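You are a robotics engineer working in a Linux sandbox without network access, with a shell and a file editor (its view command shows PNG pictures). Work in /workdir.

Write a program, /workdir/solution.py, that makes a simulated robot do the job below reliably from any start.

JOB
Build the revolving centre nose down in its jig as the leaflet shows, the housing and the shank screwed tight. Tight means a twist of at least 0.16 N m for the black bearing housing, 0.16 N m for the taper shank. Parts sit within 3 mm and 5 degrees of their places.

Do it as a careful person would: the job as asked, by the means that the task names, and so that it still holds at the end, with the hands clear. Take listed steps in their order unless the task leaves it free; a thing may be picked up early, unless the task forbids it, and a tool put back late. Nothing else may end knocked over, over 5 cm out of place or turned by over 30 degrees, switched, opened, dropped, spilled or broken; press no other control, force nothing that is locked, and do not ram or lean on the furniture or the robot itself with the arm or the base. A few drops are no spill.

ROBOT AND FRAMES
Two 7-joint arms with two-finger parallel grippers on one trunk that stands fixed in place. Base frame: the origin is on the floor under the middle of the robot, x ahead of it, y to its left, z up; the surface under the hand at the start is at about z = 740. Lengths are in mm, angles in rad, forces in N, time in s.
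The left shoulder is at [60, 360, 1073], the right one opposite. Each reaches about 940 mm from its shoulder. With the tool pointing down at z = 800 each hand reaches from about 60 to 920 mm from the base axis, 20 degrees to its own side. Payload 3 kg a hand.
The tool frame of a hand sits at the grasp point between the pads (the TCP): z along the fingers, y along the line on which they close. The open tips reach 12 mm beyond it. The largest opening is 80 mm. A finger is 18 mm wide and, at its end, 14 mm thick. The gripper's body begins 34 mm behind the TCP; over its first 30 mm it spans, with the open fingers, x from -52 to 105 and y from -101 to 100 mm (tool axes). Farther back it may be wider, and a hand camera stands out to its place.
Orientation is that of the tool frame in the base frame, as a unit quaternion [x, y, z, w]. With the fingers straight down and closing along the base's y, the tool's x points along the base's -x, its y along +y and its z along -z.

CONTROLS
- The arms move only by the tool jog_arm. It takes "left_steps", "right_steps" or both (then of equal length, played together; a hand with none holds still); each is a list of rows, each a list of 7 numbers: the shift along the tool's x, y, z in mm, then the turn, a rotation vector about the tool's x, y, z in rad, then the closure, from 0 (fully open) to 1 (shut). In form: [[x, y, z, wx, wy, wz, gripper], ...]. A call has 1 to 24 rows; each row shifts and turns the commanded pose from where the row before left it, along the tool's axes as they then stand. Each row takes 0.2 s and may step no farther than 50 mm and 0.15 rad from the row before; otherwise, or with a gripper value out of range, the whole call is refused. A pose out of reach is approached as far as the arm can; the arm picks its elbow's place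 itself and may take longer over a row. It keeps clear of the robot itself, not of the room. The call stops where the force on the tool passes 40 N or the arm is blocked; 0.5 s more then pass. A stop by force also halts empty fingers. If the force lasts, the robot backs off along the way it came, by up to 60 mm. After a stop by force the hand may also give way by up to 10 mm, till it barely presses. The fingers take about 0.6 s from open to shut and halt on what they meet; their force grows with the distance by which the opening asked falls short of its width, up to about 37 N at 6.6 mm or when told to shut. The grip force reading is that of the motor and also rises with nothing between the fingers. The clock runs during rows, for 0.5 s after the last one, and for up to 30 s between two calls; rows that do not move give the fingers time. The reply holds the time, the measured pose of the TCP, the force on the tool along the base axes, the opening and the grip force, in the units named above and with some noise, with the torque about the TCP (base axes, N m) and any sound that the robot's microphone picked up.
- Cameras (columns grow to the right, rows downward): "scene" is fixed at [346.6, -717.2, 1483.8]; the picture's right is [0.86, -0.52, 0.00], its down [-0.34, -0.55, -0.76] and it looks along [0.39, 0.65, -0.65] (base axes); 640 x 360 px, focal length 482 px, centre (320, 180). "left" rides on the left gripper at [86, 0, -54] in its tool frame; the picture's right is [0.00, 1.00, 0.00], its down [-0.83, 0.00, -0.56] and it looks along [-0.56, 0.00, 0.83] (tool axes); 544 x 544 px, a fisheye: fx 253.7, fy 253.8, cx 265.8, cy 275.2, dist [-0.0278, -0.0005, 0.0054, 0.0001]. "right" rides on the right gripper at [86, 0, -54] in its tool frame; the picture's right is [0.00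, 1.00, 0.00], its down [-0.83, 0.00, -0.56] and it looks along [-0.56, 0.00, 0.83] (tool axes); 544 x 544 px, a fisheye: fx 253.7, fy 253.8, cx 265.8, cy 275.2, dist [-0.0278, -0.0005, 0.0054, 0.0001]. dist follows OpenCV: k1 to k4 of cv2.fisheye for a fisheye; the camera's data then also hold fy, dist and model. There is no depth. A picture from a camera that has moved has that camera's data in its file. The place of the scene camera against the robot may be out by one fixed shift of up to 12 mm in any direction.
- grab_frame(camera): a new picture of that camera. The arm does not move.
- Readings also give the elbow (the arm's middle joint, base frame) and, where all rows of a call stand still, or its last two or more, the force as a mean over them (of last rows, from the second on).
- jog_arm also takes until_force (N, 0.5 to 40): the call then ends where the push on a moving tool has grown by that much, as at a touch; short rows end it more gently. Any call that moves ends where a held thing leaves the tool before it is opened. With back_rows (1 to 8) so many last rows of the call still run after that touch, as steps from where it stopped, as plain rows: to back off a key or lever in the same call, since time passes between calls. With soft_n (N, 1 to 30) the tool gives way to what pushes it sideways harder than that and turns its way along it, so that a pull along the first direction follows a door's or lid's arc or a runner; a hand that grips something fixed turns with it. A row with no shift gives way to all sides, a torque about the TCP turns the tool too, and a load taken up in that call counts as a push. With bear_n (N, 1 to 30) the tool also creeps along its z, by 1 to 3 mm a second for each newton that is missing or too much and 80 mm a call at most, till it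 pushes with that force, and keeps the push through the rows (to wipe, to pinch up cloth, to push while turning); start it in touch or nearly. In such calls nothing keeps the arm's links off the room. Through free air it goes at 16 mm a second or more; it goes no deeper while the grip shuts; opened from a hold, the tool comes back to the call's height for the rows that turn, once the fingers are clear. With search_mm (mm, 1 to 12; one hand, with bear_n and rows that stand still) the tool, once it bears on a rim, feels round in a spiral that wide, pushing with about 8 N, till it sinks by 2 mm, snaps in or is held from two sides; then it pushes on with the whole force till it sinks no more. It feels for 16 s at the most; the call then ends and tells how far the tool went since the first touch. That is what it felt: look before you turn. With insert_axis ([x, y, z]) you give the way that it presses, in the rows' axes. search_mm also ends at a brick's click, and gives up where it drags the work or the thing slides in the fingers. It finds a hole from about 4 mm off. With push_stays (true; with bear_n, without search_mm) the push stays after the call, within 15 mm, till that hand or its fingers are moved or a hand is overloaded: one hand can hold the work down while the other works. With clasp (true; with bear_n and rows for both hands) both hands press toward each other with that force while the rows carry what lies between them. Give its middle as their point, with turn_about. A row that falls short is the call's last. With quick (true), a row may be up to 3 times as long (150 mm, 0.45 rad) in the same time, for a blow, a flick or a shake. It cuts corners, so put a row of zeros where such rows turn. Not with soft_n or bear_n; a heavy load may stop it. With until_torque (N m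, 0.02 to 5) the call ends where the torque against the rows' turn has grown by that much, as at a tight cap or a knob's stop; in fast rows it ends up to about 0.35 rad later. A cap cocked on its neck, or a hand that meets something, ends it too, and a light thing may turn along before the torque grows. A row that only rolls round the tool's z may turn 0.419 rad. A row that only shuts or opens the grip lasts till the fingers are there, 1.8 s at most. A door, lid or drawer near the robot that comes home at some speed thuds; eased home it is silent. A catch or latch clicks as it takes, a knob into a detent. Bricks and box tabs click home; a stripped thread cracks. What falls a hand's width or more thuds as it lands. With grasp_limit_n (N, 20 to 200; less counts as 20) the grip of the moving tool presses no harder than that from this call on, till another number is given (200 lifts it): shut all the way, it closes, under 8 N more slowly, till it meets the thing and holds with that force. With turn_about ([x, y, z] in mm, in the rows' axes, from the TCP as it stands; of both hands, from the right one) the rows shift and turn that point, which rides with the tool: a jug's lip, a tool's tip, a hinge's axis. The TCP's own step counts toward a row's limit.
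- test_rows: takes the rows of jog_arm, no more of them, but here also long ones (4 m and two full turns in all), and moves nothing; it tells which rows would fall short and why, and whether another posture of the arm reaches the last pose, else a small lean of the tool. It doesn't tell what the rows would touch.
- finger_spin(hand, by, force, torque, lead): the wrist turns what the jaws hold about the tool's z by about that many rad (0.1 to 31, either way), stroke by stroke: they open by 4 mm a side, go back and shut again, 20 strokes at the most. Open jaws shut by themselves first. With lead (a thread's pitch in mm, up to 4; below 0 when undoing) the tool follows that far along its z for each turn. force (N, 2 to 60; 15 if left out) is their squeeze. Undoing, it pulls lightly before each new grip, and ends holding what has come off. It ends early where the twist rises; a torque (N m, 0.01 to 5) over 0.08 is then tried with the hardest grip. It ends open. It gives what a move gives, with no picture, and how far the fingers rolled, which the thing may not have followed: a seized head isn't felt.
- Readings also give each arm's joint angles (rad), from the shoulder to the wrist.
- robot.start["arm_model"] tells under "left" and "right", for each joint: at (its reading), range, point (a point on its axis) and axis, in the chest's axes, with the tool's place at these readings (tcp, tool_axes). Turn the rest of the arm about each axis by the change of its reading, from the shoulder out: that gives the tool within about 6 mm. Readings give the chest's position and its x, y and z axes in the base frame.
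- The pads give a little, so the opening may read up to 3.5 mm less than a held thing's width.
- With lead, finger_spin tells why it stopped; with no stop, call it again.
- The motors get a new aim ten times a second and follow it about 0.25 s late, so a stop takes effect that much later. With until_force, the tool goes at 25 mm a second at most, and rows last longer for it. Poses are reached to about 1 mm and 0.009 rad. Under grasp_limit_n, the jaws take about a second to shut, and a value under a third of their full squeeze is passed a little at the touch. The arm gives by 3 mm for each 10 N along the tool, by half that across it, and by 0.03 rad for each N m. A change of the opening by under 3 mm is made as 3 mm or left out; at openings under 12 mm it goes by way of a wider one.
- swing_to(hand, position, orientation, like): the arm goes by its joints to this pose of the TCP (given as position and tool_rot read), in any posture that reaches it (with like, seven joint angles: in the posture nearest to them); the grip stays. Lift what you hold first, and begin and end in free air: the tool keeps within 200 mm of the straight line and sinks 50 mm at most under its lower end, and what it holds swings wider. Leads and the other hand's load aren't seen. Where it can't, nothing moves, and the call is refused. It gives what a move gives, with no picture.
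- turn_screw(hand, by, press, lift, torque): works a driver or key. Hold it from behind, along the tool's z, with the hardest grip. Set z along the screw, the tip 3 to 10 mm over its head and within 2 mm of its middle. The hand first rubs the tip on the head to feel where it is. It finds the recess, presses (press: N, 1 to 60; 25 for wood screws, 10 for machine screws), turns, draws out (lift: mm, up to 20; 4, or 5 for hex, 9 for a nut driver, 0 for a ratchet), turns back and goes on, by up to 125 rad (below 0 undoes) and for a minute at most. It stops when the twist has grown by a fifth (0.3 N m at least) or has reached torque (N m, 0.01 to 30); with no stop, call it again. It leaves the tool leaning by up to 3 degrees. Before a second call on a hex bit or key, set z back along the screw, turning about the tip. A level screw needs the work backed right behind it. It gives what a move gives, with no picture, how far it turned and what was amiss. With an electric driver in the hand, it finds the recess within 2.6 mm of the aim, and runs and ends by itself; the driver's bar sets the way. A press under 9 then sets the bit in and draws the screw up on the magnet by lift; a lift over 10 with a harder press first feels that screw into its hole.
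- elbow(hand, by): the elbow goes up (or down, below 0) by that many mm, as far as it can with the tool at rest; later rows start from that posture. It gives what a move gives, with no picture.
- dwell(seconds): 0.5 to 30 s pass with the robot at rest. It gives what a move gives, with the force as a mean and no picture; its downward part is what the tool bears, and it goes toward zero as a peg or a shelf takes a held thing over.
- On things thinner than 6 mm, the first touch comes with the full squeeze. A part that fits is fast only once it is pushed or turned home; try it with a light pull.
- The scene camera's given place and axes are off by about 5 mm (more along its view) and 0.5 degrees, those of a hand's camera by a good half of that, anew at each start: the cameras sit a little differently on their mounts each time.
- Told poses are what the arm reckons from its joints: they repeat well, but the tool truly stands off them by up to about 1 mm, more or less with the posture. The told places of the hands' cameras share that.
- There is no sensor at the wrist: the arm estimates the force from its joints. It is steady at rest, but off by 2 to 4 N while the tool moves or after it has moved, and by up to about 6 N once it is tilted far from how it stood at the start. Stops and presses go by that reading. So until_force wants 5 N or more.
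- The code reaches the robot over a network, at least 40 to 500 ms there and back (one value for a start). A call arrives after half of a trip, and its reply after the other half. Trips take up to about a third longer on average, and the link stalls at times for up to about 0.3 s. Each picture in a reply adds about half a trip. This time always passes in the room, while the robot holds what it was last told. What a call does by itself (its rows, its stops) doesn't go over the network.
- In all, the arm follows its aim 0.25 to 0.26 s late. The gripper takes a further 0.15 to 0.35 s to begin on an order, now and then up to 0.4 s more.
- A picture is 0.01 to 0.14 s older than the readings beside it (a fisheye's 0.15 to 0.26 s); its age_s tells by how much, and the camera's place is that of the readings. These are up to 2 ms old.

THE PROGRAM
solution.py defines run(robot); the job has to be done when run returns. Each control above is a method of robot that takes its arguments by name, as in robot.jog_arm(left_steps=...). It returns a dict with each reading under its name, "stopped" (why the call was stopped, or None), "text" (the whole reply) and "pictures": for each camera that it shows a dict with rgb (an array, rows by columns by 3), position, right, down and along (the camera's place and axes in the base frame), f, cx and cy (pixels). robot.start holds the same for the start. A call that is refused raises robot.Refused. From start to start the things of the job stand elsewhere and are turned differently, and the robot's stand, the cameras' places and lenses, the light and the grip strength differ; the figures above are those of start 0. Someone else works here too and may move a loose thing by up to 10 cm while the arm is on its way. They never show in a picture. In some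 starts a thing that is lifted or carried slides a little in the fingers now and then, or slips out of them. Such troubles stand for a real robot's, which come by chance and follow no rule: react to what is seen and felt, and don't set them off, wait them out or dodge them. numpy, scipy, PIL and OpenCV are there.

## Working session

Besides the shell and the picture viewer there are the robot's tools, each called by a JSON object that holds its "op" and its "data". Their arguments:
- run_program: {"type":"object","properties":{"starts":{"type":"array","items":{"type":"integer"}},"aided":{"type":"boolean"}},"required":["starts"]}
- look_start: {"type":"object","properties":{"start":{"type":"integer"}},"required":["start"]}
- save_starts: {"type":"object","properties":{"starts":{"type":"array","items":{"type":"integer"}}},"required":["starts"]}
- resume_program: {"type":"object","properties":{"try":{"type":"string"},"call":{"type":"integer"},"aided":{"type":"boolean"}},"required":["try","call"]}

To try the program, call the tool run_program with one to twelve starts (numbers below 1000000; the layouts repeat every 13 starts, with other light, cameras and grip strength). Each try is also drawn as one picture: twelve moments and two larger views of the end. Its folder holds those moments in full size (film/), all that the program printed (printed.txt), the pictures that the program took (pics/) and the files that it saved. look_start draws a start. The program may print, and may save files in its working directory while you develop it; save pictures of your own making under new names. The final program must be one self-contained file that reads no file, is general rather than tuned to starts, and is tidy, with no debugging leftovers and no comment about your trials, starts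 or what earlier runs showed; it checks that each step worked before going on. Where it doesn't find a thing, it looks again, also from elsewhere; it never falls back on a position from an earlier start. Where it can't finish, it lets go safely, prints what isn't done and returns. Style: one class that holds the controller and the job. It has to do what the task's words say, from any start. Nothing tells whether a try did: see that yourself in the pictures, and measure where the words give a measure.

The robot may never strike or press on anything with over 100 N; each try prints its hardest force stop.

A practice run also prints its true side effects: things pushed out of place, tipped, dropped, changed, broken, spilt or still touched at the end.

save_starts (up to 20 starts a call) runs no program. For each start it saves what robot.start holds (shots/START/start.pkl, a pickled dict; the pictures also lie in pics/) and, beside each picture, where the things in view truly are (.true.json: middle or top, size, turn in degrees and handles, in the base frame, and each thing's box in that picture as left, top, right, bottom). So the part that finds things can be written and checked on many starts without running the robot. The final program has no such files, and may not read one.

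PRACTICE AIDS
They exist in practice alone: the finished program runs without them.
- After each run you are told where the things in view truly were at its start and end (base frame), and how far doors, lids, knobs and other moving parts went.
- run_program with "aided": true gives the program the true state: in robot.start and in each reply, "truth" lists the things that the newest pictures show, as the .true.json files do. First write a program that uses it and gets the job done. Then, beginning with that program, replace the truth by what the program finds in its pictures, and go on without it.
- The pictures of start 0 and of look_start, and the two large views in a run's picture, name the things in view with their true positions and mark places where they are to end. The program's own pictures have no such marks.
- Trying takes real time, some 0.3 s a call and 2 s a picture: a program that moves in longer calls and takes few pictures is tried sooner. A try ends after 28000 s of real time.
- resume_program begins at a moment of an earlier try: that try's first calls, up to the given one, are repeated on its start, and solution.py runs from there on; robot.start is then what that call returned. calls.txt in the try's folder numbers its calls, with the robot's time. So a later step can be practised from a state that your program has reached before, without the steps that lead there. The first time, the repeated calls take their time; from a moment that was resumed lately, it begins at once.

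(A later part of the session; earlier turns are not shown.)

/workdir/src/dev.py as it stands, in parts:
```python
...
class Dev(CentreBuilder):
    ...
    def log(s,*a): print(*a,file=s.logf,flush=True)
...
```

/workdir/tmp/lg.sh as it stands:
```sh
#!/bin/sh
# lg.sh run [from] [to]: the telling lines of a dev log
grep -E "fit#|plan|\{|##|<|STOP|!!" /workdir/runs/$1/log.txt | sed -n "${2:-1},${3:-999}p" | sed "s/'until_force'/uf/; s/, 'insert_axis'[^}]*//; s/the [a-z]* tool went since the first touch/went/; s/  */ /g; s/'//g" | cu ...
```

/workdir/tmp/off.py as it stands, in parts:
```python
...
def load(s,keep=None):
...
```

```bash
cd /workdir && W=190 tmp/lg.sh 013_start2
```

```text
## state14 done=0
 fit#0 jig [770.23 -10.03 760.16] d [ 0.2 0.36 -0.19] tilt 0.0 score 0.66 
 fit#1 nose ring [847.9 383.99 751. ] d [ 0.95 -0.38 0. ] tilt 0.0 score 0.71 true [848.0, 385.0, 751.0] tilt 0 yaw -170.0
 fit#2 nose ring [847.69 384.01 751.05] d [-0.22 0.02 0.05] tilt 0.0 score 0.71 true [848.0, 385.0, 751.0] tilt 0 yaw -170.0
 plan 0.5s left 10>10 w50 cost 1.3 final True
 27 L 10 {uf: 8} t70 [849.7, 384.2, 758.5] 10d F [-0.2, 0.1, 0.2] gap 59.0 0.0 
 <expect [770.83 -9.79 807.54]
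 fit#3 nose ring [770.83 -10.37 807.91] d [-0. -0.59 0.38] tilt 0.7 score 0.66 true [770.0, -10.0, 807.0] tilt 0 yaw 89.0
 fit#4 nose ring [770.83 -12.85 806.98] d [-0.01 -1.75 0.38] tilt 0.7 score 0.69 true [770.0, -10.0, 807.0] tilt 0 yaw 89.0
 33 L 5 {uf: 7} t80 [770.3, -11.6, 796.5] 10d F [0.7, -0.6, -3.3] gap 49.9 31.9 STOP row 5: TOUCH 
 38 R 9 {uf: 30} t96 [770.7, -10.1, 810.5] 0d F [-0.7, -2.0, 3.6] gap 25.9 0.0 STOP row 9: TOUCH 
 < press 0.6911578836062517
## state39 done=1
 fit#5 spindle [644.31 -8.14 756. ] d [0.51 0.24 0. ] tilt 84.0 score 0.58 true [644.0, -8.0, 756.0] tilt 84 yaw 74.0
 fit#6 spindle [643.99 -8. 756.32] d [-0.31 0.14 0.32] tilt 84.0 score 0.59 true [644.0, -8.0, 756.0] tilt 84 yaw 74.0
 plan 1.0s left 1>1 w26.0 cost 0.3 final False
 47 L 10 {uf: 8} t118 [629.7, -4.1, 757.2] 1d F [0.2, 0.7, 1.4] gap 34.8 0.1 
 <expect [621.42 11.59 776.54]
 fit#7 spindle [621.58 11.7 776.68] d [0.17 0.11 0.14] tilt 82.8 score 0.64 true [620.0, 11.0, 776.0] tilt 84 yaw -55.0
 fit#8 spindle [620.62 11.06 776.57] d [-3.36 -2.25 -5.68] tilt 80.4 score 0.66 true [620.0, 11.0, 776.0] tilt 84 yaw -55.0
 53 L 5 {uf: 7} t128 [633.6, 20.4, 757.1] 1d F [2.0, 2.0, -1.8] gap 25.4 32.8 STOP row 5: TOUCH 
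## state55 done=1
 fit#9 spindle [621.86 13.3 756. ] d [1.86 1.3 0. ] tilt 84.0 score 0.39 true [620.0, 12.0, 756.0] tilt 84 yaw -56.0
 fit#10 spindle [621.95 13.09 756.18] d [ 0.1 -0.21 0.18] tilt 84.0 score 0.41 true [620.0, 12.0, 756.0] tilt 84 yaw -56.0
 plan 0.5s left 39>45 w14.5 cost 3.0 final True
 62 L 9 {uf: 8} t142 [604.9, 1.4, 759.6] 39d F [-0.4, 1.8, 0.3] gap 23.5 0.2 
 <expect [769. -10.21 863.45]
 fit#11 spindle [769.31 -10.44 864.62] d [ 0.31 -0.23 1.17] tilt 0.6 score 0.54 true [769.0, -10.0, 865.0] tilt 0 yaw 61.0
 fit#12 spindle [767.88 -9.4 864.86] d [-6.96 5.11 0.72] tilt 1.7 score 0.54 true [769.0, -10.0, 865.0] tilt 0 yaw 61.0
 68 L 13 {uf: 7} t155 [769.2, -9.2, 819.5] 45d F [1.4, 0.8, -0.3] gap 14.6 32.0 STOP row 13: TOUCH 
 73 R 9 {uf: 30} t172 [770.9, -9.7, 860.3] 0d F [1.4, -1.1, 1.8] gap 0.0 24.4 STOP row 9: TOUCH 
 < press 0.49115788360620627
## state74 done=2
 fit#13 large bearing [717.53 394.88 745.5 ] d [0.02 0.18 0. ] tilt 0.0 score 0.84 true [717.0, 394.0, 745.0] tilt 0 yaw 30.0
 fit#14 large bearing [717.49 394.92 745.7 ] d [-0.04 0.04 0.2 ] tilt 0.0 score 0.84 true [717.0, 394.0, 745.0] tilt 0 yaw 30.0
 plan 0.3s left 0>0 w35 cost 0.8 final True
 82 L 10 {uf: 8} t190 [717.4, 394.4, 752.9] 0d F [1.6, 0.8, 1.3] gap 43.7 0.2 
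 85 L 18 t195 [720.3, 367.4, 878.2] 0d F [0.8, 0.8, 1.0] gap 7.7 0.2 STOP row 4: the held thing left the tool 
 !! recover RuntimeError: the left hand was stopped on its way: stopped in row 4 (left hand): the held thing left the tool; the commanded pose is now the measured one
## state87 done=2
## state105 done=2
 fit#15 large bearing [718.68 396.35 745.5 ] d [0.06 0.74 0. ] tilt 0.0 score 0.85 true [718.0, 396.0, 745.0] tilt 0 yaw 24.0
 fit#16 large bearing [718.66 396.37 745.64] d [-0.02 0.02 0.14] tilt 0.0 score 0.85 true [718.0, 396.0, 745.0] tilt 0 yaw 24.0
 plan 0.3s left 0>0 w35 cost 0.8 final True
 112 L 10 {uf: 8} t250 [718.8, 396.1, 753.0] 0d F [-0.1, 1.1, 1.4] gap 43.7 0.4 
 <expect [769.89 -9.09 871.34]
 fit#17 large bearing [770.26 -10.13 871.48] d [ 0.37 -1.04 0.14] tilt 1.7 score 0.57 true [769.0, -10.0, 871.0] tilt 0 yaw -7.0
 fit#18 large bearing [770.97 -12.1 869.31] d [ 0.75 -2.09 -2.13] tilt 1.4 score 0.66 true [769.0, -10.0, 871.0] tilt 0 yaw -7.0
 fit#19 work [770.94 -8.75 793.81] d [0.71 1.27 0. ] tilt 0.0 score 0.70 
 118 L 13 {uf: 7} t261 [771.0, -9.9, 859.0] 0d F [2.0, 0.8, -0.9] gap 34.1 31.7 STOP row 4: TOUCH 
 119 L 2 {bear_n: 9, search_mm: 4} t279 [768.2, -7.7, 852.8] 0d F [3.7, -3.4, 6.0] gap 34.1 32.3 went: [-2.8, 2.3, -6.4]
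 120 L 10 {uf: 7} t280 [768.6, -7.6, 852.0] 0d F [3.7, -4.3, 1.6] gap 34.1 31.9 STOP row 3: TOUCH 
 125 R 16 {uf: 30} t297 [770.4, -8.1, 825.5] 0d F [0.1, -1.1, 3.8] gap 19.7 0.6 STOP row 16: TOUCH 
 < press 0.6911578836062517
## state126 done=3
 fit#20 spacer [747.53 119.54 745. ] d [0.44 1.2 0. ] tilt 0.0 score 0.81 true [747.0, 119.0, 745.0] tilt 0 yaw -85.0
 fit#21 spacer [747.51 119.48 744.85] d [-0.01 -0.05 -0.15] tilt 0.0 score 0.82 true [747.0, 119.0, 745.0] tilt 0 yaw -85.0
 plan 0.3s left 0>0 w23 cost 0.8 final True
 134 L 10 {uf: 8} t316 [747.9, 119.1, 752.9] 0d F [0.6, -0.7, 1.5] gap 31.9 0.1 
 <expect [771.33 -9.21 869.17]
 fit#22 spacer [772. -11.11 869.17] d [ 0.68 -1.89 -0. ] tilt 0.2 score 0.55 true [771.0, -10.0, 869.0] tilt 1 yaw -96.0
 fit#23 spacer [773.74 -15.97 864.31] d [ 1.97 -5.51 -4.94] tilt 4.2 score 0.71 true [771.0, -10.0, 869.0] tilt 1 yaw -96.0
 !! grip changed [-7.19 -0. 4.83] [ 0. -4.63 -0. ]
 fit#24 work [770.75 -9.13 793.81] d [0.52 0.9 0. ] tilt 0.0 score 0.66 
 140 L 11 {uf: 7} t325 [767.0, -3.6, 861.9] 4d F [0.6, -1.3, 0.6] gap 22.1 31.7 STOP row 5: TOUCH 
 !! recover RuntimeError: the left hand fell short of its goal
## state145 done=3
 fit#25 spacer [749.39 -30.83 745. ] d [-21.35 -21.7 0. ] tilt 0.0 score 0.06 true [682.0, 140.0, 745.0] tilt 180 yaw 125.0
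 fit#26 spacer [752.96 -29.06 745. ] d [3.56 1.78 0. ] tilt 0.0 score 0.13 true [682.0, 140.0, 745.0] tilt 180 yaw 125.0
 !! recover RuntimeError: the spacer is not where it was seen
## state153 done=3
## state168 done=3
 fit#27 spacer [682.4 140.42 745. ] d [0.08 0.76 0. ] tilt 0.0 score 0.86 true [682.0, 140.0, 745.0] tilt 180 yaw 125.0
 fit#28 spacer [682.39 140.38 744.89] d [-0.01 -0.04 -0.11] tilt 0.0 score 0.86 true [682.0, 140.0, 745.0] tilt 180 yaw 125.0
 plan 0.3s left 0>0 w23 cost 0.7 final True
 175 L 9 {uf: 8} t392 [682.4, 140.2, 753.0] 0d F [1.3, -2.4, 1.5] gap 31.7 0.0 
 <expect [770.28 -9.41 868.72]
 fit#29 spacer [769.84 -8.17 868.82] d [-0.44 1.24 0.1 ] tilt 0.3 score 0.52 true [770.0, -10.0, 866.0] tilt 180 yaw 114.0
 fit#30 spacer [772.62 -15.95 860.89] d [ 1.91 -5.35 -8.11] tilt 5.4 score 0.68 true [770.0, -10.0, 866.0] tilt 180 yaw 114.0
 !! grip changed [-6.95 -0. 7.83] [-0. -5.19 0. ]
 fit#31 work [770.69 -9.22 793.81] d [0.46 0.8 0. ] tilt 0.0 score 0.67 
 181 L 11 {uf: 7} t401 [769.3, -6.4, 864.0] 3d F [0.7, 0.3, -2.8] gap 22.1 31.9 STOP row 5: TOUCH 
 186 R 14 {uf: 30} t418 [770.3, -9.4, 825.5] 0d F [-13.0, -6.8, 21.0] gap 19.2 0.4 
 < press -9.308842116393748
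```

View /workdir/runs/013_start2/film.png

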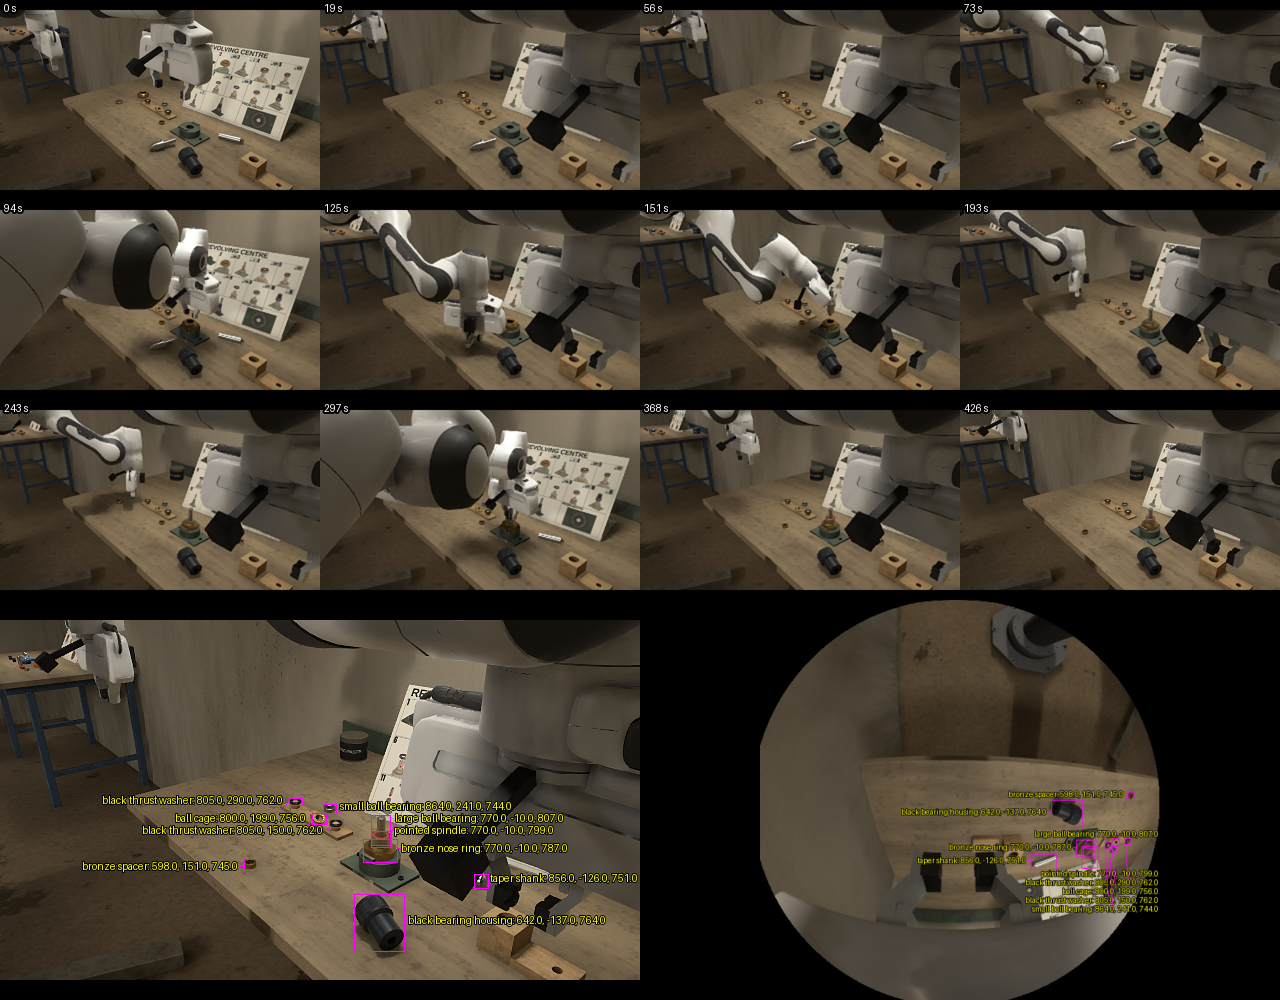

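```bash
cd /workdir && sed -n '/state126/,/state153/p' runs/013_start2/log.txt | cut -c1-170; sed -n '/ 82 L/,/state87/p' runs/013_start2/log.txt | cut -c1-170
```

```text
## state126 done=3
 > inspect
    127 R 23  t304 [480.3, -414.3, 1030.2] 0d F [-0.6, -1.6, -1.5] gap 19.4 0.0  
    128 L 24  t309 [813.9, 99.2, 797.4] 0d F [0.7, 0.3, -0.1] gap 31.9 0.1  
    129 look left
    130 L 6  t311 [747.1, 119.0, 797.8] 0d F [2.0, -0.2, 1.0] gap 31.9 0.1  
    131 look left
  fit#20 spacer [747.53 119.54 745.  ] d [0.44 1.2  0.  ] tilt 0.0 score 0.81 true [747.0, 119.0, 745.0] tilt 0 yaw -85.0
  fit#21 spacer [747.51 119.48 744.85] d [-0.01 -0.05 -0.15] tilt 0.0 score 0.82 true [747.0, 119.0, 745.0] tilt 0 yaw -85.0
  plan 0.3s left 0>0 w23 cost 0.8 final True
 > pick
    133 L 5  t314 [747.5, 119.3, 798.0] 0d F [1.0, -0.6, 0.8] gap 31.9 0.0  
    134 L 10 {'until_force': 8} t316 [747.9, 119.1, 752.9] 0d F [0.6, -0.7, 1.5] gap 31.9 0.1  
    135 L 2  t318 [747.9, 119.2, 753.0] 0d F [0.5, 0.2, 0.9] gap 22.1 31.9  
    136 L 4  t319 [747.1, 119.4, 797.4] 0d F [0.0, -0.7, -1.2] gap 22.1 31.9  
 > put
    137 L 10  t322 [771.1, -10.4, 877.1] 0d F [0.3, 1.3, -1.4] gap 22.1 32.4  
 > lower
 > aim
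    138 look left
  <expect [771.33  -9.21 869.17]
  fit#22 spacer [772.   -11.11 869.17] d [ 0.68 -1.89 -0.  ] tilt 0.2 score 0.55 true [771.0, -10.0, 869.0] tilt 1 yaw -96.0
  fit#23 spacer [773.74 -15.97 864.31] d [ 1.97 -5.51 -4.94] tilt 4.2 score 0.71 true [771.0, -10.0, 869.0] tilt 1 yaw -96.0
  !! grip changed [-7.19 -0.    4.83] [ 0.   -4.63 -0.  ]
  fit#24 work [770.75  -9.13 793.81] d [0.52 0.9  0.  ] tilt 0.0 score 0.66 
    139 L 2  t323 [767.0, -3.1, 874.4] 4d F [0.0, 0.5, -0.8] gap 22.1 31.1  
    140 L 11 {'until_force': 7} t325 [767.0, -3.6, 861.9] 4d F [0.6, -1.3, 0.6] gap 22.1 31.7 STOP row 5: TOUCH 
 > release
    141 L 2  t327 [767.0, -3.6, 861.8] 4d F [0.8, -1.4, 1.0] gap 32.2 0.0  
    142 L 4  t328 [766.1, -2.4, 912.4] 4d F [-0.4, -0.8, 0.1] gap 32.2 0.0  
 > press
    143 L 22  t329 [750.5, 5.3, 962.1] 4d F [2.1, 1.0, 0.0] gap 32.2 0.0  
    144 L 21  t330 [749.8, 5.8, 965.6] 4d F [1.3, -0.5, 1.0] gap 32.2 0.1  
    145 L 21  t331 [748.2, 6.0, 969.8] 5d F [2.8, 0.7, 0.5] gap 32.2 0.1  
  !! recover RuntimeError: the left hand fell short of its goal
## state145 done=3
 > inspect
    146 L 21  t332 [746.9, 7.2, 972.8] 5d F [2.0, 0.0, -0.3] gap 32.2 0.1  
    147 L 19  t337 [479.0, 413.2, 1030.8] 0d F [2.0, -0.3, 0.0] gap 32.2 0.1  
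    148 R 24  t343 [731.7, 48.1, 870.7] 0d F [-1.5, -1.0, 0.8] gap 31.4 0.0  
    149 look right
    150 R 6  t345 [770.5, -9.6, 871.0] 0d F [0.8, -0.6, 0.6] gap 31.4 0.1  
    151 look right
  fit#25 spacer [749.39 -30.83 745.  ] d [-21.35 -21.7    0.  ] tilt 0.0 score 0.06 true [682.0, 140.0, 745.0] tilt 180 yaw 125.0
  fit#26 spacer [752.96 -29.06 745.  ] d [3.56 1.78 0.  ] tilt 0.0 score 0.13 true [682.0, 140.0, 745.0] tilt 180 yaw 125.0
  !! recover RuntimeError: the spacer is not where it was seen
    152 R 2  t346 [770.5, -9.6, 871.2] 0d F [0.7, -0.6, 0.6] gap 40.6 0.1  
    153 R 3  t348 [770.6, -9.7, 916.3] 0d F [-0.2, -1.5, -1.6] gap 40.6 0.1  
## state153 done=3
    82 L 10 {'until_force': 8} t190 [717.4, 394.4, 752.9] 0d F [1.6, 0.8, 1.3] gap 43.7 0.2  
    83 L 2  t192 [717.4, 394.9, 753.6] 0d F [1.2, -0.9, -0.8] gap 34.1 32.1  
    84 L 4  t193 [717.3, 394.9, 798.2] 0d F [0.0, -1.8, -0.2] gap 34.1 31.7  
 > put
    85 L 18  t195 [720.3, 367.4, 878.2] 0d F [0.8, 0.8, 1.0] gap 7.7 0.2 STOP row 4: the held thing left the tool 
  !! recover RuntimeError: the left hand was stopped on its way: stopped in row 4 (left hand): the held thing left the tool; the commanded pose is now the measured one
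    86 L 2  t196 [720.4, 367.3, 878.2] 0d F [1.3, -2.1, 0.3] gap 17.0 0.0  
    87 L 4  t198 [720.2, 367.5, 922.8] 0d F [0.3, 0.4, -0.4] gap 17.0 0.0  
## state87 done=2
```

View /workdir/runs/013_start2/fits0.png

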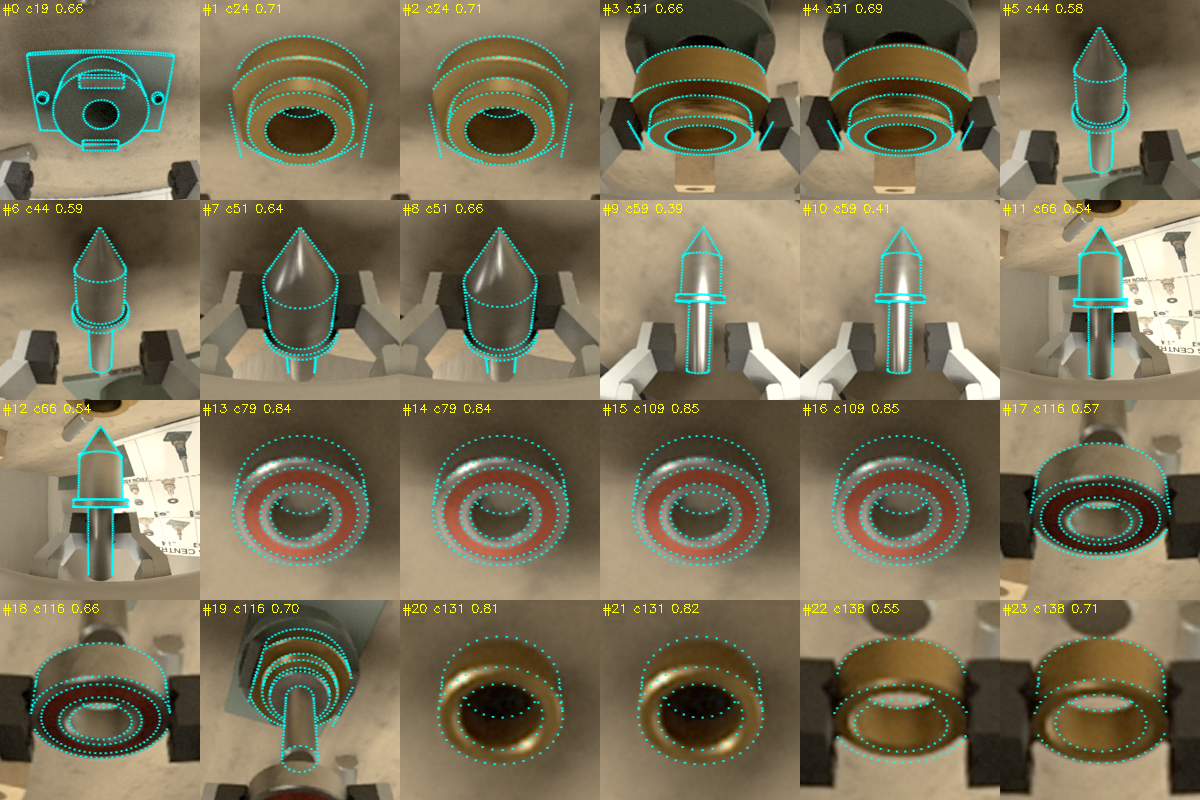

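```bash
cd /workdir && W=170 tmp/lg.sh 013_start1 | grep -v "fit#" 
```

```text
 plan 0.7s right 21>7 w71 cost 3.0 final False
 22 R 9 {uf: 8} t62 [864.8, -89.0, 784.4] 21d F [-0.5, -0.1, 0.1] gap 80.0 0.0 
 <expect [ 608.59 -343.58 782.46]
 28 R 5 {uf: 7} t72 [607.7, -344.5, 791.3] 7d F [-1.2, -0.2, -3.0] gap 70.0 38.8 STOP row 3: TOUCH 
 <expect [ 608.87 -344.09 782.81]
 !! grip changed [-4.52 -0. 8.34] [ 0. -18.03 -0. ]
 32 R 5 {uf: 7} t77 [605.7, -339.1, 789.7] 19d F [-0.6, 1.1, -1.6] gap 70.0 39.1 STOP row 5: TOUCH 
## state34 done=0
 plan 0.4s right 0>0 w50 cost 0.2 final True
 45 R 10 {uf: 8} t99 [592.4, -57.0, 758.3] 0d F [-0.5, 0.3, 1.3] gap 58.9 0.1 
 <expect [ 769.5 -109.02 807.55]
 51 R 5 {uf: 7} t108 [770.2, -111.1, 794.3] 0d F [-0.4, 0.7, -1.6] gap 49.9 41.9 STOP row 5: TOUCH 
 55 R 9 {uf: 30} t117 [769.1, -109.6, 810.6] 0d F [0.3, 0.3, 0.8] gap 25.9 0.2 STOP row 6: the force on the tool passed its limit at 40 N (the readings are from after the
 < press 0.6014874508241519
## state56 done=1
 plan 0.6s right 45>40 w14.5 cost 3.5 final True
 63 R 9 {uf: 8} t129 [689.7, -147.5, 761.6] 45d F [-1.8, -1.5, 0.4] gap 22.9 0.1 stops so far: 1, the hardest at 40 N
 <expect [ 769.96 -108.96 862.6 ]
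 70 R 13 {uf: 7} t144 [767.5, -111.2, 820.9] 40d F [-1.2, -1.1, -0.6] gap 14.6 41.6 STOP row 13: TOUCH stops so far: 1, the hardest at 40 N
 74 R 9 {uf: 30} t152 [770.6, -109.1, 860.5] 0d F [0.0, 0.0, 2.1] gap 0.0 32.3 STOP row 9: TOUCH stops so far: 1, the hardest at 40 N
 < press 0.5014874508241292
## state75 done=2
 plan 0.3s right 0>0 w35 cost 0.2 final True
 82 R 9 {uf: 8} t164 [654.7, 88.7, 753.8] 0d F [-0.2, 0.5, 0.1] gap 44.0 0.0 stops so far: 1, the hardest at 40 N
 <expect [ 770.77 -109.23 868.6 ]
 88 R 13 {uf: 7} t174 [770.1, -110.2, 855.9] 0d F [-0.3, 0.4, -2.3] gap 33.8 41.9 STOP row 6: TOUCH stops so far: 1, the hardest at 40 N
 92 R 16 {uf: 30} t184 [772.4, -108.8, 825.6] 0d F [-0.9, -0.5, 2.5] gap 19.0 0.1 STOP row 16: TOUCH stops so far: 1, the hardest at 40 N
 < press 0.6014874508241519
## state93 done=3
 plan 0.3s right 0>0 w23 cost 0.6 final True
 100 R 10 {uf: 8} t196 [747.8, 27.0, 753.7] 0d F [-0.5, 1.7, 0.6] gap 31.9 0.0 stops so far: 1, the hardest at 40 N
 <expect [ 769.39 -109.46 870.5 ]
 106 R 11 {uf: 7} t206 [770.0, -110.1, 825.7] 0d F [0.4, 0.0, 0.8] gap 22.0 42.1 STOP row 11: TOUCH stops so far: 1, the hardest at 40 N
 110 R 14 {uf: 30} t216 [771.4, -109.6, 835.5] 0d F [-1.2, -0.5, 3.1] gap 19.0 0.0 STOP row 14: TOUCH stops so far: 1, the hardest at 40 N
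 < press 0.5014874508241292
## state111 done=4
 plan 0.2s left 20>20 w28 cost 1.6 final True
 120 L 10 {uf: 8} t236 [806.8, 192.4, 770.1] 20d F [0.9, -0.6, 0.5] gap 36.7 0.1 stops so far: 1, the hardest at 40 N
 <expect [ 771.65 -109.07 866.7 ]
 126 L 9 {uf: 7} t245 [773.2, -109.9, 858.4] 20d F [1.7, 0.2, 0.4] gap 26.8 42.3 STOP row 4: TOUCH stops so far: 1, the hardest at 40 N
 127 L 2 {bear_n: 9, search_mm: 4} t252 [770.7, -109.6, 835.3] 21d F [2.6, -3.9, -1.6] gap 26.8 42.2 STOP row 2: it sank and bears again, or is held from two sides went: 
 128 L 3 {uf: 7} t254 [770.9, -109.7, 835.0] 21d F [1.2, -2.6, -0.9] gap 26.8 42.1 STOP row 3: TOUCH stops so far: 1, the hardest at 40 N
 134 R 13 {uf: 30} t272 [771.8, -110.9, 839.6] 0d F [0.1, -1.2, 2.6] gap 19.1 0.2 STOP row 13: TOUCH stops so far: 1, the hardest at 40 N
 < press 1.101487450824152
## state135 done=5
 plan 0.3s left 20>20 w28 cost 1.7 final True
 144 L 10 {uf: 8} t292 [807.1, 121.7, 771.2] 20d F [0.3, -1.0, -0.1] gap 36.8 0.1 stops so far: 1, the hardest at 40 N
 <expect [ 771.8 -108.4 866.15]
 !! grip changed [-2.37 -0. 0.32] [0. 0.07 0. ]
 150 L 8 {uf: 7} t302 [776.2, -110.7, 859.1] 19d F [1.7, -1.6, -0.8] gap 26.6 42.0 STOP row 5: TOUCH stops so far: 1, the hardest at 40 N
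 151 L 2 {bear_n: 9, search_mm: 4} t308 [773.2, -111.4, 841.3] 20d F [2.8, -1.9, 1.2] gap 26.5 41.7 STOP row 2: it sank and bears again, or is held from two sides went: [
 152 L 2 {uf: 7} t309 [773.4, -111.6, 841.3] 20d F [3.3, -1.2, 0.5] gap 26.5 41.8 STOP row 2: TOUCH stops so far: 1, the hardest at 40 N
 158 R 13 {uf: 30} t328 [771.3, -109.3, 844.4] 0d F [-1.5, -0.8, 2.8] gap 19.1 0.4 STOP row 13: TOUCH stops so far: 1, the hardest at 40 N
 < press 0.9014874508241064
## state159 done=6
 plan 0.3s left 20>20 w28 cost 1.7 final True
 168 L 10 {uf: 8} t348 [807.5, 50.7, 770.6] 20d F [1.4, -1.4, -0.8] gap 37.4 0.1 stops so far: 1, the hardest at 40 N
 <expect [ 771.5 -108.3 865.79]
 174 L 7 {uf: 7} t357 [773.1, -111.3, 846.3] 20d F [1.3, -0.9, 0.2] gap 26.9 42.3 STOP row 7: TOUCH stops so far: 1, the hardest at 40 N
 180 R 12 {uf: 30} t376 [772.8, -110.7, 848.4] 0d F [0.2, 0.8, 3.1] gap 19.0 0.0 STOP row 12: TOUCH stops so far: 1, the hardest at 40 N
 < press 0.9014874508241064
## state181 done=7
 plan 0.3s left 30>30 w28 cost 2.8 final True
 190 L 10 {uf: 8} t397 [908.3, 166.8, 754.8] 30d F [1.7, -0.9, 0.1] gap 37.0 0.3 stops so far: 1, the hardest at 40 N
 <expect [ 770.78 -108.11 869.53]
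 !! grip changed [-1.9 0. 0.56] [-0. 1.49 -0. ]
 196 L 6 {uf: 7} t407 [772.0, -110.2, 860.9] 28d F [0.4, -1.2, -1.0] gap 26.9 42.1 STOP row 5: TOUCH stops so far: 1, the hardest at 40 N
 202 R 10 {uf: 30} t425 [771.3, -110.6, 857.3] 0d F [-2.1, -1.0, 4.0] gap 19.0 0.1 STOP row 10: TOUCH stops so far: 1, the hardest at 40 N
 < press 0.3014874508240837
## state203 done=8
 plan 0.5s right 52>45 w40 cost 3.8 final False
 213 R 9 {uf: 8} t446 [598.6, -350.9, 765.9] 51d F [-1.6, 0.3, 0.7] gap 49.0 0.0 stops so far: 1, the hardest at 40 N
 215 R 4 t449 [596.7, -350.1, 809.3] 52d F [-1.0, 0.5, -0.7] gap 0.0 24.8 STOP row 4: the held thing left the tool 
 !! recover RuntimeError: the housing did not come up with the hand
## state217 done=8
## state235 done=8
 plan 0.7s right 52>45 w40 cost 3.8 final False
 244 R 10 {uf: 8} t510 [598.9, -345.4, 764.3] 51d F [-1.3, 0.1, -0.7] gap 48.7 0.0 stops so far: 1, the hardest at 40 N
 <expect [ 624.2 -345.62 796.74]
 251 R 5 {uf: 7} t523 [622.0, -347.0, 789.5] 46d F [-1.6, -0.3, -4.0] gap 39.8 41.8 STOP row 5: TOUCH stops so far: 1, the hardest at 40 N
## state253 done=8
 plan 0.6s right 0>0 w40 cost 0.1 final True
 260 R 9 {uf: 8} t536 [623.3, -346.9, 790.9] 0d F [-0.2, 0.2, 1.1] gap 48.8 0.0 stops so far: 1, the hardest at 40 N
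 263 R 14 t542 [739.7, -158.5, 915.9] 0d F [-0.7, -0.1, -0.1] gap 0.0 32.7 STOP row 10: the held thing left the tool 
 !! recover RuntimeError: the right hand was stopped on its way: stopped in row 10 (right hand): the held thing left the tool; the commanded pose is now the measured one
## state265 done=8
## state280 done=8
## state294 done=8
## state312 done=8
## state328 done=8
## state342 done=8
## state360 done=8
## state376 done=8
## state390 done=8
## state408 done=8
## state424 done=8
## state438 done=8
## state456 done=8
 !! recover RuntimeError: the left hand fell short of its goal
## state460 done=8
```

```bash
cd /workdir && cat > tmp/hold.py <<'E'
import sys,re,numpy as np
np.set_printoptions(precision=1,suppress=True)
num=lambda s:np.array([float(x) for x in re.findall(r'-?\d+\.?\d*',s)])
for r in sys.argv[1:]:
    L=open(f'/workdir/runs/{r}/log.txt').read().splitlines()
    for i,l in enumerate(L):
        if '<expect' in l and 'true' in L[i+1]:
            e=num(l)[:3]; m=re.match(r'\s*fit#\d+ (.*?) \[(.*?)\] d .* score (\S+) true \[(.*?)\] tilt (\d+)',L[i+1])
            print(r,m[1].ljust(13),'true-exp',num(m[4])-e,'tilt',m[5],' fit-exp',num(m[2])-e,m[3])
E
python3 tmp/hold.py 013_start0 013_start1 013_start2; sed -n '/state253/,/state265/p' runs/013_start1/log.txt | cut -c1-130; grep -n "fell short" -B4 runs/013_start1/log.txt | head -12 | cut -c1-110; grep -E "!!|spin|torque|< press" runs/013_start0/log.txt | cut -c1-220
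```

```text
013_start0 large bearing true-exp [-0.6  0.8 -0.8] tilt 1  fit-exp [-1.1  1.  -0.6] 0.78
013_start0 nose ring     true-exp [0.3 0.4 0.1] tilt 0  fit-exp [0.  1.2 0.8] 0.54
013_start0 spindle       true-exp [-0.9 -1.2  0.7] tilt 0  fit-exp [-0.6 -0.4 -0.2] 0.49
013_start0 large bearing true-exp [1.1 0.2 0.9] tilt 0  fit-exp [ 1.   1.7 -0.2] 0.61
013_start0 spacer        true-exp [-0.5  0.7  0.4] tilt 1  fit-exp [-1.4  1.2 -0.9] 0.65
013_start0 washer        true-exp [ 2.1 -0.7  0.8] tilt 1  fit-exp [ 0.9 -0.3  0.1] 0.78
013_start0 cage          true-exp [-0.1  1.   0.2] tilt 0  fit-exp [ 1.1 -0.6  0.1] 0.67
013_start0 washer        true-exp [ 2.  -1.1  0.1] tilt 1  fit-exp [ 1.3 -0.5  0.1] 0.76
013_start0 small bearing true-exp [ 1.6 -1.3  0.8] tilt 0  fit-exp [ 0.5 -0.2 -0.1] 0.66
013_start0 housing       true-exp [-0.3 -0.9  0.2] tilt 97  fit-exp [0.3 0.1 0.7] 0.59
013_start0 housing       true-exp [-0.3 -0.5  0.6] tilt 1  fit-exp [0.4 0.2 0.5] 0.59
013_start0 housing       true-exp [ 0.   0.2 -0.1] tilt 0  fit-exp [0.2 0.3 0.4] 0.59
013_start0 shank         true-exp [-1.2  0.9  0.2] tilt 92  fit-exp [-0.8  0.   1.3] 0.40
013_start0 shank         true-exp [ 0.3 -0.4 -0.6] tilt 1  fit-exp [-0.7 -0.1 -0.3] 0.65
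013_start0 shank         true-exp [0.3 0.6 0.2] tilt 0  fit-exp [ 0.2  0.4 -0. ] 0.26
013_start1 housing       true-exp [ 3.4 -0.4 -2.5] tilt 103  fit-exp [ 0.  -1.7  0.2] 0.15
013_start1 housing       true-exp [ 3.1 -0.9 -1.8] tilt 103  fit-exp [ 0.  -1.5  0.2] 0.16
013_start1 nose ring     true-exp [0.5 0.  0.5] tilt 0  fit-exp [0.  0.7 0.1] 0.58
013_start1 spindle       true-exp [ 0.  -0.  -0.6] tilt 0  fit-exp [ 0.   0.  -0.1] 0.52
013_start1 large bearing true-exp [0.2 0.2 0.4] tilt 0  fit-exp [0.5 0.8 0.1] 0.60
013_start1 spacer        true-exp [ 0.6 -0.5  0.5] tilt 0  fit-exp [ 0.9  1.5 -0.2] 0.59
013_start1 washer        true-exp [-1.6  0.1 -0.7] tilt 1  fit-exp [-0.3  0.1 -0.6] 0.77
013_start1 cage          true-exp [-1.8 -0.6  0.9] tilt 0  fit-exp [-2.   0.7 -1.1] 0.80
013_start1 washer        true-exp [-1.5  0.3  1.2] tilt 2  fit-exp [-1.4  0.5 -0.5] 0.77
013_start1 small bearing true-exp [-0.8 -0.9  0.5] tilt 0  fit-exp [-1.3  0.2 -1.4] 0.78
013_start1 housing       true-exp [-0.2 -0.4 -0.7] tilt 2  fit-exp [0.3 0.1 0.2] 0.53
013_start2 nose ring     true-exp [-0.8 -0.2 -0.5] tilt 0  fit-exp [ 0.  -0.6  0.4] 0.66
013_start2 spindle       true-exp [-1.4 -0.6 -0.5] tilt 84  fit-exp [0.2 0.1 0.1] 0.64
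013_start2 spindle       true-exp [0.  0.2 1.5] tilt 0  fit-exp [ 0.3 -0.2  1.2] 0.54
013_start2 large bearing true-exp [-0.9 -0.9 -0.3] tilt 0  fit-exp [ 0.4 -1.   0.1] 0.57
013_start2 spacer        true-exp [-0.3 -0.8 -0.2] tilt 1  fit-exp [ 0.7 -1.9  0. ] 0.55
013_start2 spacer        true-exp [-0.3 -0.6 -2.7] tilt 180  fit-exp [-0.4  1.2  0.1] 0.52
## state253 done=8
 > inspect
    254 R 13  t528 [668.9, -292.1, 836.3] 0d F [-0.5, -0.2, 0.0] gap 48.8 0.1  
    255 look right
    256 R 7  t531 [624.3, -345.7, 836.3] 0d F [0.1, -0.6, -0.4] gap 48.8 0.1  
    257 look right
  fit#51 housing [ 623.17 -346.78  775.5 ] d [-0.83 -0.78 11.7 ] tilt 0.0 score 0.59 true [624.0, -347.0, 775.0] tilt 0 yaw -116.0
  fit#52 housing [ 623.53 -346.56  775.05] d [ 0.37  0.22 -0.45] tilt 0.0 score 0.59 true [624.0, -347.0, 775.0] tilt 0 yaw -116.0
  plan 0.6s right 0>0 w40 cost 0.1 final True
 > pick
    259 R 5  t534 [623.2, -346.4, 835.3] 0d F [0.4, -0.9, 0.0] gap 48.8 0.1  
    260 R 9 {'until_force': 8} t536 [623.3, -346.9, 790.9] 0d F [-0.2, 0.2, 1.1] gap 48.8 0.0  stops so far: 1, the hardest at 40 
    261 R 2  t537 [623.0, -347.1, 790.5] 0d F [0.6, 0.2, 1.1] gap 40.0 41.8  
    262 R 4  t539 [622.5, -346.9, 835.2] 0d F [-0.6, -0.2, -5.4] gap 39.8 42.4  
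 > put
    263 R 14  t542 [739.7, -158.5, 915.9] 0d F [-0.7, -0.1, -0.1] gap 0.0 32.7 STOP row 10: the held thing left the tool 
  !! recover RuntimeError: the right hand was stopped on its way: stopped in row 10 (right hand): the held thing left the tool; th
    264 R 2  t544 [739.8, -158.3, 915.7] 0d F [-0.9, 0.0, -1.1] gap 10.0 0.1  
    265 R 4  t545 [740.0, -158.1, 960.9] 0d F [-1.2, -0.3, -0.3] gap 10.0 0.0  
## state265 done=8
662-    457 R 2  t919 [480.5, -414.8, 1030.1] 0d F [-0.6, -0.7, 0.1] gap 80.0 0.2  
663-    458 L 19  t919 [770.3, 91.1, 964.4] 0d F [1.2, -2.8, 0.5] gap 79.7 0.0  
664-    459 L 18  t920 [769.9, 92.3, 973.4] 0d F [1.7, -1.2, -1.6] gap 79.7 0.0  
665-    460 L 18  t921 [770.7, 94.1, 982.6] 0d F [2.0, -2.8, -0.6] gap 79.7 0.0  
666:  !! recover RuntimeError: the left hand fell short of its goal
stock [('leaflet', [1016.0, -247.0, 873.0], 0.0), ('jig', [770.0, -110.0, 760.0], 0.71), ('block', [760.0, -405.0, 766.0], 0.77), ('rack', [804.0, 119.0, 751.0], 0.7), ('large bearing', [852.0, -57.0, 746.0], 0.82), ('no
 < press 1.0034494938744274
  fit#9 spindle [ 860.61 -154.28  756.  ] d [1.79 1.82 0.  ] tilt 84.0 score 0.33 true [860.0, -155.0, 756.0] tilt 84 yaw -170.0
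  fit#10 spindle [ 860.59 -154.18  756.02] d [-0.02  0.1   0.02] tilt 84.0 score 0.33 true [860.0, -155.0, 756.0] tilt 84 yaw -170.0
  fit#11 spindle [ 770.31 -109.24  862.14] d [-0.55 -0.39 -0.2 ] tilt 0.7 score 0.49 true [770.0, -110.0, 863.0] tilt 0 yaw -49.0
  fit#12 spindle [ 769.77 -109.62  862.08] d [-7.1  -5.08 -2.43] tilt 0.2 score 0.49 true [770.0, -110.0, 863.0] tilt 0 yaw -49.0
 < press 0.9034494938744047
  !! grip changed [-1.97 -0.    0.17] [ 0.    0.48 -0.  ]
 < press 0.7034494938744729
  !! grip changed [-2.03  0.    0.44] [-0.    0.78  0.  ]
 < press 0.9034494938744047
 < press 1.5034494938744274
 < press 1.3034494938744956
 < press 1.3034494938744956
 < press 0.7034494938744729
    246 R finger_spin {'by': 31, 'force': 20, 'torque': 0.6, 'lead': 1.5} t564 [769.6, -109.5, 844.1] 0d F [1.5, 0.3, -0.6] gap 60.8 0.0  fingers rolled: 17.802 / strokes: 7
    247 R finger_spin {'by': 31, 'force': 20, 'torque': 0.6, 'lead': 1.5} t627 [770.3, -108.9, 854.9] 1d F [1.7, -0.9, -0.8] gap 61.0 0.1 STOP the twist at the wrist rose to the torque asked for fingers rolled: 10.769 / 
    249 R 11 {'until_torque': 0.6} t629 [770.2, -108.8, 854.9] 1d F [1.6, -1.3, -0.1] gap 40.0 36.7 STOP row 4: the torque grew by the amount asked 
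 < press 0.9034494938744047
    305 R finger_spin {'by': 31, 'force': 20, 'torque': 0.45, 'lead': 1.5} t785 [770.0, -109.1, 926.5] 1d F [0.7, 0.2, -1.3] gap 32.6 0.1  fingers rolled: 17.802 / strokes: 7
    306 R finger_spin {'by': 31, 'force': 20, 'torque': 0.45, 'lead': 1.5} t833 [771.3, -109.3, 925.8] 1d F [1.2, 0.0, -1.0] gap 33.5 0.0 STOP it turns too hard, or the strokes slip, at about 0.37 N m fingers rolled: 8.2
    308 R 11 {'until_torque': 0.45} t838 [771.0, -109.6, 925.9] 0d F [0.4, -1.7, -0.7] gap 20.3 36.8  
    309 R finger_spin {'by': 31, 'force': 20, 'torque': 0.45, 'lead': 1.5} t906 [770.0, -108.8, 927.9] 0d F [0.3, -0.9, -1.4] gap 32.3 0.1  fingers rolled: 16.581 / strokes: 6
    310 R finger_spin {'by': 31, 'force': 20, 'torque': 0.45, 'lead': 1.5} t975 [770.1, -109.0, 930.7] 0d F [0.0, -1.9, -1.6] gap 32.2 0.0  fingers rolled: 15.708 / strokes: 6
    311 R finger_spin {'by': 31, 'force': 20, 'torque': 0.45, 'lead': 1.5} t1044 [769.8, -109.3, 933.3] 1d F [0.8, -0.1, -1.7] gap 32.1 0.0  fingers rolled: 15.708 / strokes: 6
 < press 0.9034494938744047
```

View /workdir/runs/013_start1/film.png

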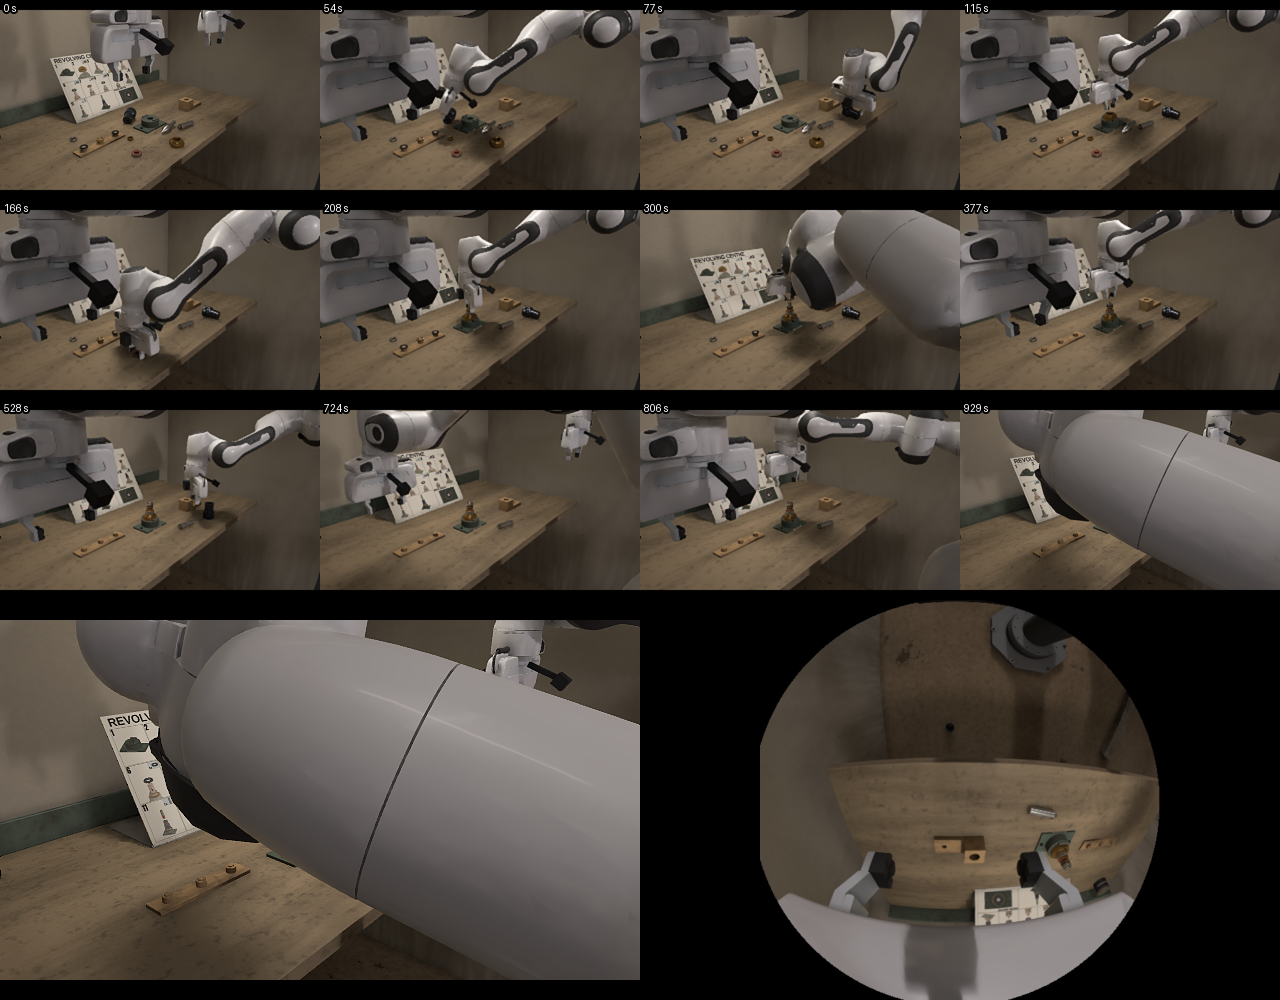

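```bash
cd /workdir
cat > solution.py <<'E'
def run(robot):
    s=robot.start
    print({k:s[k] for k in s if k.startswith('left_')})
    r=robot.test_rows(left_steps=[[0,0,-35,0,0,0,.6]]*3); print(r['text'])
    r=robot.jog_arm(left_steps=[[0,0,-35,0,0,0,.6]]*3); print(r['text']); print(r['stopped'])
E
python3 - <<'E'
import pickle,numpy as np
from types import SimpleNamespace
d=pickle.load(open('/workdir/runs/013_start2/shots.pkl','rb'))
last=None
for s in d['shots']:
    for t in s['truth'] or []:
        if 'housing' in t['name']:
            c=(t['centre'],t['yaw'],t['tilt'])
            if c!=last: print(s['n'],c)
            last=c
print(t)
st=pickle.load(open('/workdir/shots/2/start.pkl','rb')); print(st['arm_model']['left']['range'])
E
```

```text
4 ([645.0, -138.0, 764.0], -108.0, 97)
51 ([642.0, -137.0, 764.0], -152.0, 97)
{'name': 'leaflet', 'centre': [1040.0, -16.0, 873.0], 'size': [420.0, 193.0, 265.0], 'yaw': -81.0, 'tilt': 0, 'foot_top_z': [740.0, 1005.0]}
[[-2.86234, 2.86234], [-1.72788, 1.72788], [-2.86234, 2.86234], [0.10472, 3.03687], [-2.86234, 2.86234], [-0.57596, 3.12414], [-3.64774, 2.07694]]
```

{"op": "resume_program", "data": {"try": "013_start2", "call": 143}}

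```text
start 2: the program ran to its end; ended at 331 s after 2 calls; force stops 0; side effects: none; picture: runs/014_start2/film.png
truly, at the start (base frame, mm): bronze nose ring middle [848.0, 385.0, 751.0], turned -170.0 degrees; pointed spindle middle [644.0, -8.0, 756.0], turned 74.0 degrees; large ball bearing middle [717.0, 394.0, 745.0], turned 30.0 degrees; bronze spacer middle [747.0, 119.0, 745.0], turned -85.0 degrees; black thrust washer middle [805.0, 290.0, 762.0], turned -90.0 degrees; ball cage middle [800.0, 199.0, 756.0], turned -84.0 degrees; black thrust washer middle [805.0, 150.0, 762.0], turned -90.0 degrees; small ball bearing middle [864.0, 241.0, 744.0], turned 98.0 degrees; black bearing housing middle [645.0, -138.0, 764.0], turned -108.0 degrees; taper shank middle [856.0, -126.0, 751.0], turned 111.0 degrees
truly, at the end (base frame, mm): bronze nose ring middle [770.0, -10.0, 787.0], turned 90.0 degrees; pointed spindle middle [770.0, -10.0, 799.0], turned 72.0 degrees; large ball bearing middle [770.0, -10.0, 807.0], turned -6.0 degrees; bronze spacer middle [682.0, 140.0, 745.0], turned 125.0 degrees; black thrust washer middle [805.0, 290.0, 762.0], turned -90.0 degrees; ball cage middle [800.0, 199.0, 756.0], turned -84.0 degrees; black thrust washer middle [805.0, 150.0, 762.0], turned -90.0 degrees; small ball bearing middle [864.0, 241.0, 744.0], turned 98.0 degrees; black bearing housing middle [642.0, -137.0, 764.0], turned -152.0 degrees; taper shank middle [856.0, -126.0, 751.0], turned 111.0 degrees; leaflet middle [1040.0, -16.0, 873.0], turned -81.0 degrees
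{'left_position': [750.6, 5.1, 962.1], 'left_tool_rot': [0.575, 0.817, 0.021, -0.031], 'left_force': [2.1, 1.0, 0.0], 'left_ft_torque': [-0.01, 0.44, -0.08], 'left_finger_gap': 32.2, 'left_grip_force': 0.1, 'left_joint angles': [0.461, 1.382, 0.51, 0.096, -0.552, 1.731, -0.726], 'left_elbow': [331.9, 179.9, 1061.1]}
left hand would fall short: row 2, 3 (row 2: the arm is stretched; short by 18.0 mm and 0.0 rad; no clear posture reaches the last pose from here; it does with the tool turned by [0.175, -0.489, -0.035] rad about the base axes)
t: 330.6
left_position: [750.6, 1.8, 1014.6]
left_tool_rot: [0.575, 0.817, 0.022, -0.031]
left_force: [0.9, -1.1, -2.2]
left_ft_torque: [0.07, 0.18, -0.09]
left_finger_gap: 32.2
left_grip_force: 0.1
left_joint angles: [0.375, 1.166, 0.518, 0.396, -0.52, 1.688, -0.663]
left_elbow: [342.1, 205.2, 1132.0]
left hand out of reach, approached as far as the arm can: row 2 (row 2: the arm is stretched; short by 18.0 mm and 0.0 rad)
right_position: [480.7, -414.0, 1030.4]
right_tool_rot: [-0.001, 1.0, -0.003, 0.0]
right_force: [-0.3, -0.8, -0.7]
right_ft_torque: [0.11, -0.06, -0.13]
right_finger_gap: 19.4
right_grip_force: 0.2
right_joint angles: [0.211, -0.342, -0.33, 2.527, -0.141, 0.942, -0.017]
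right_elbow: [33.9, -393.1, 1396.9]
left joints allow a turn about the tool's z of: [2.967, -2.793]
chest position: [0.1, -0.0, 1073.1]
chest axes: [[1.0, 0.0, 0.0], [0.0, 1.0, 0.0], [0.0, 0.0, 1.0]]
None
```

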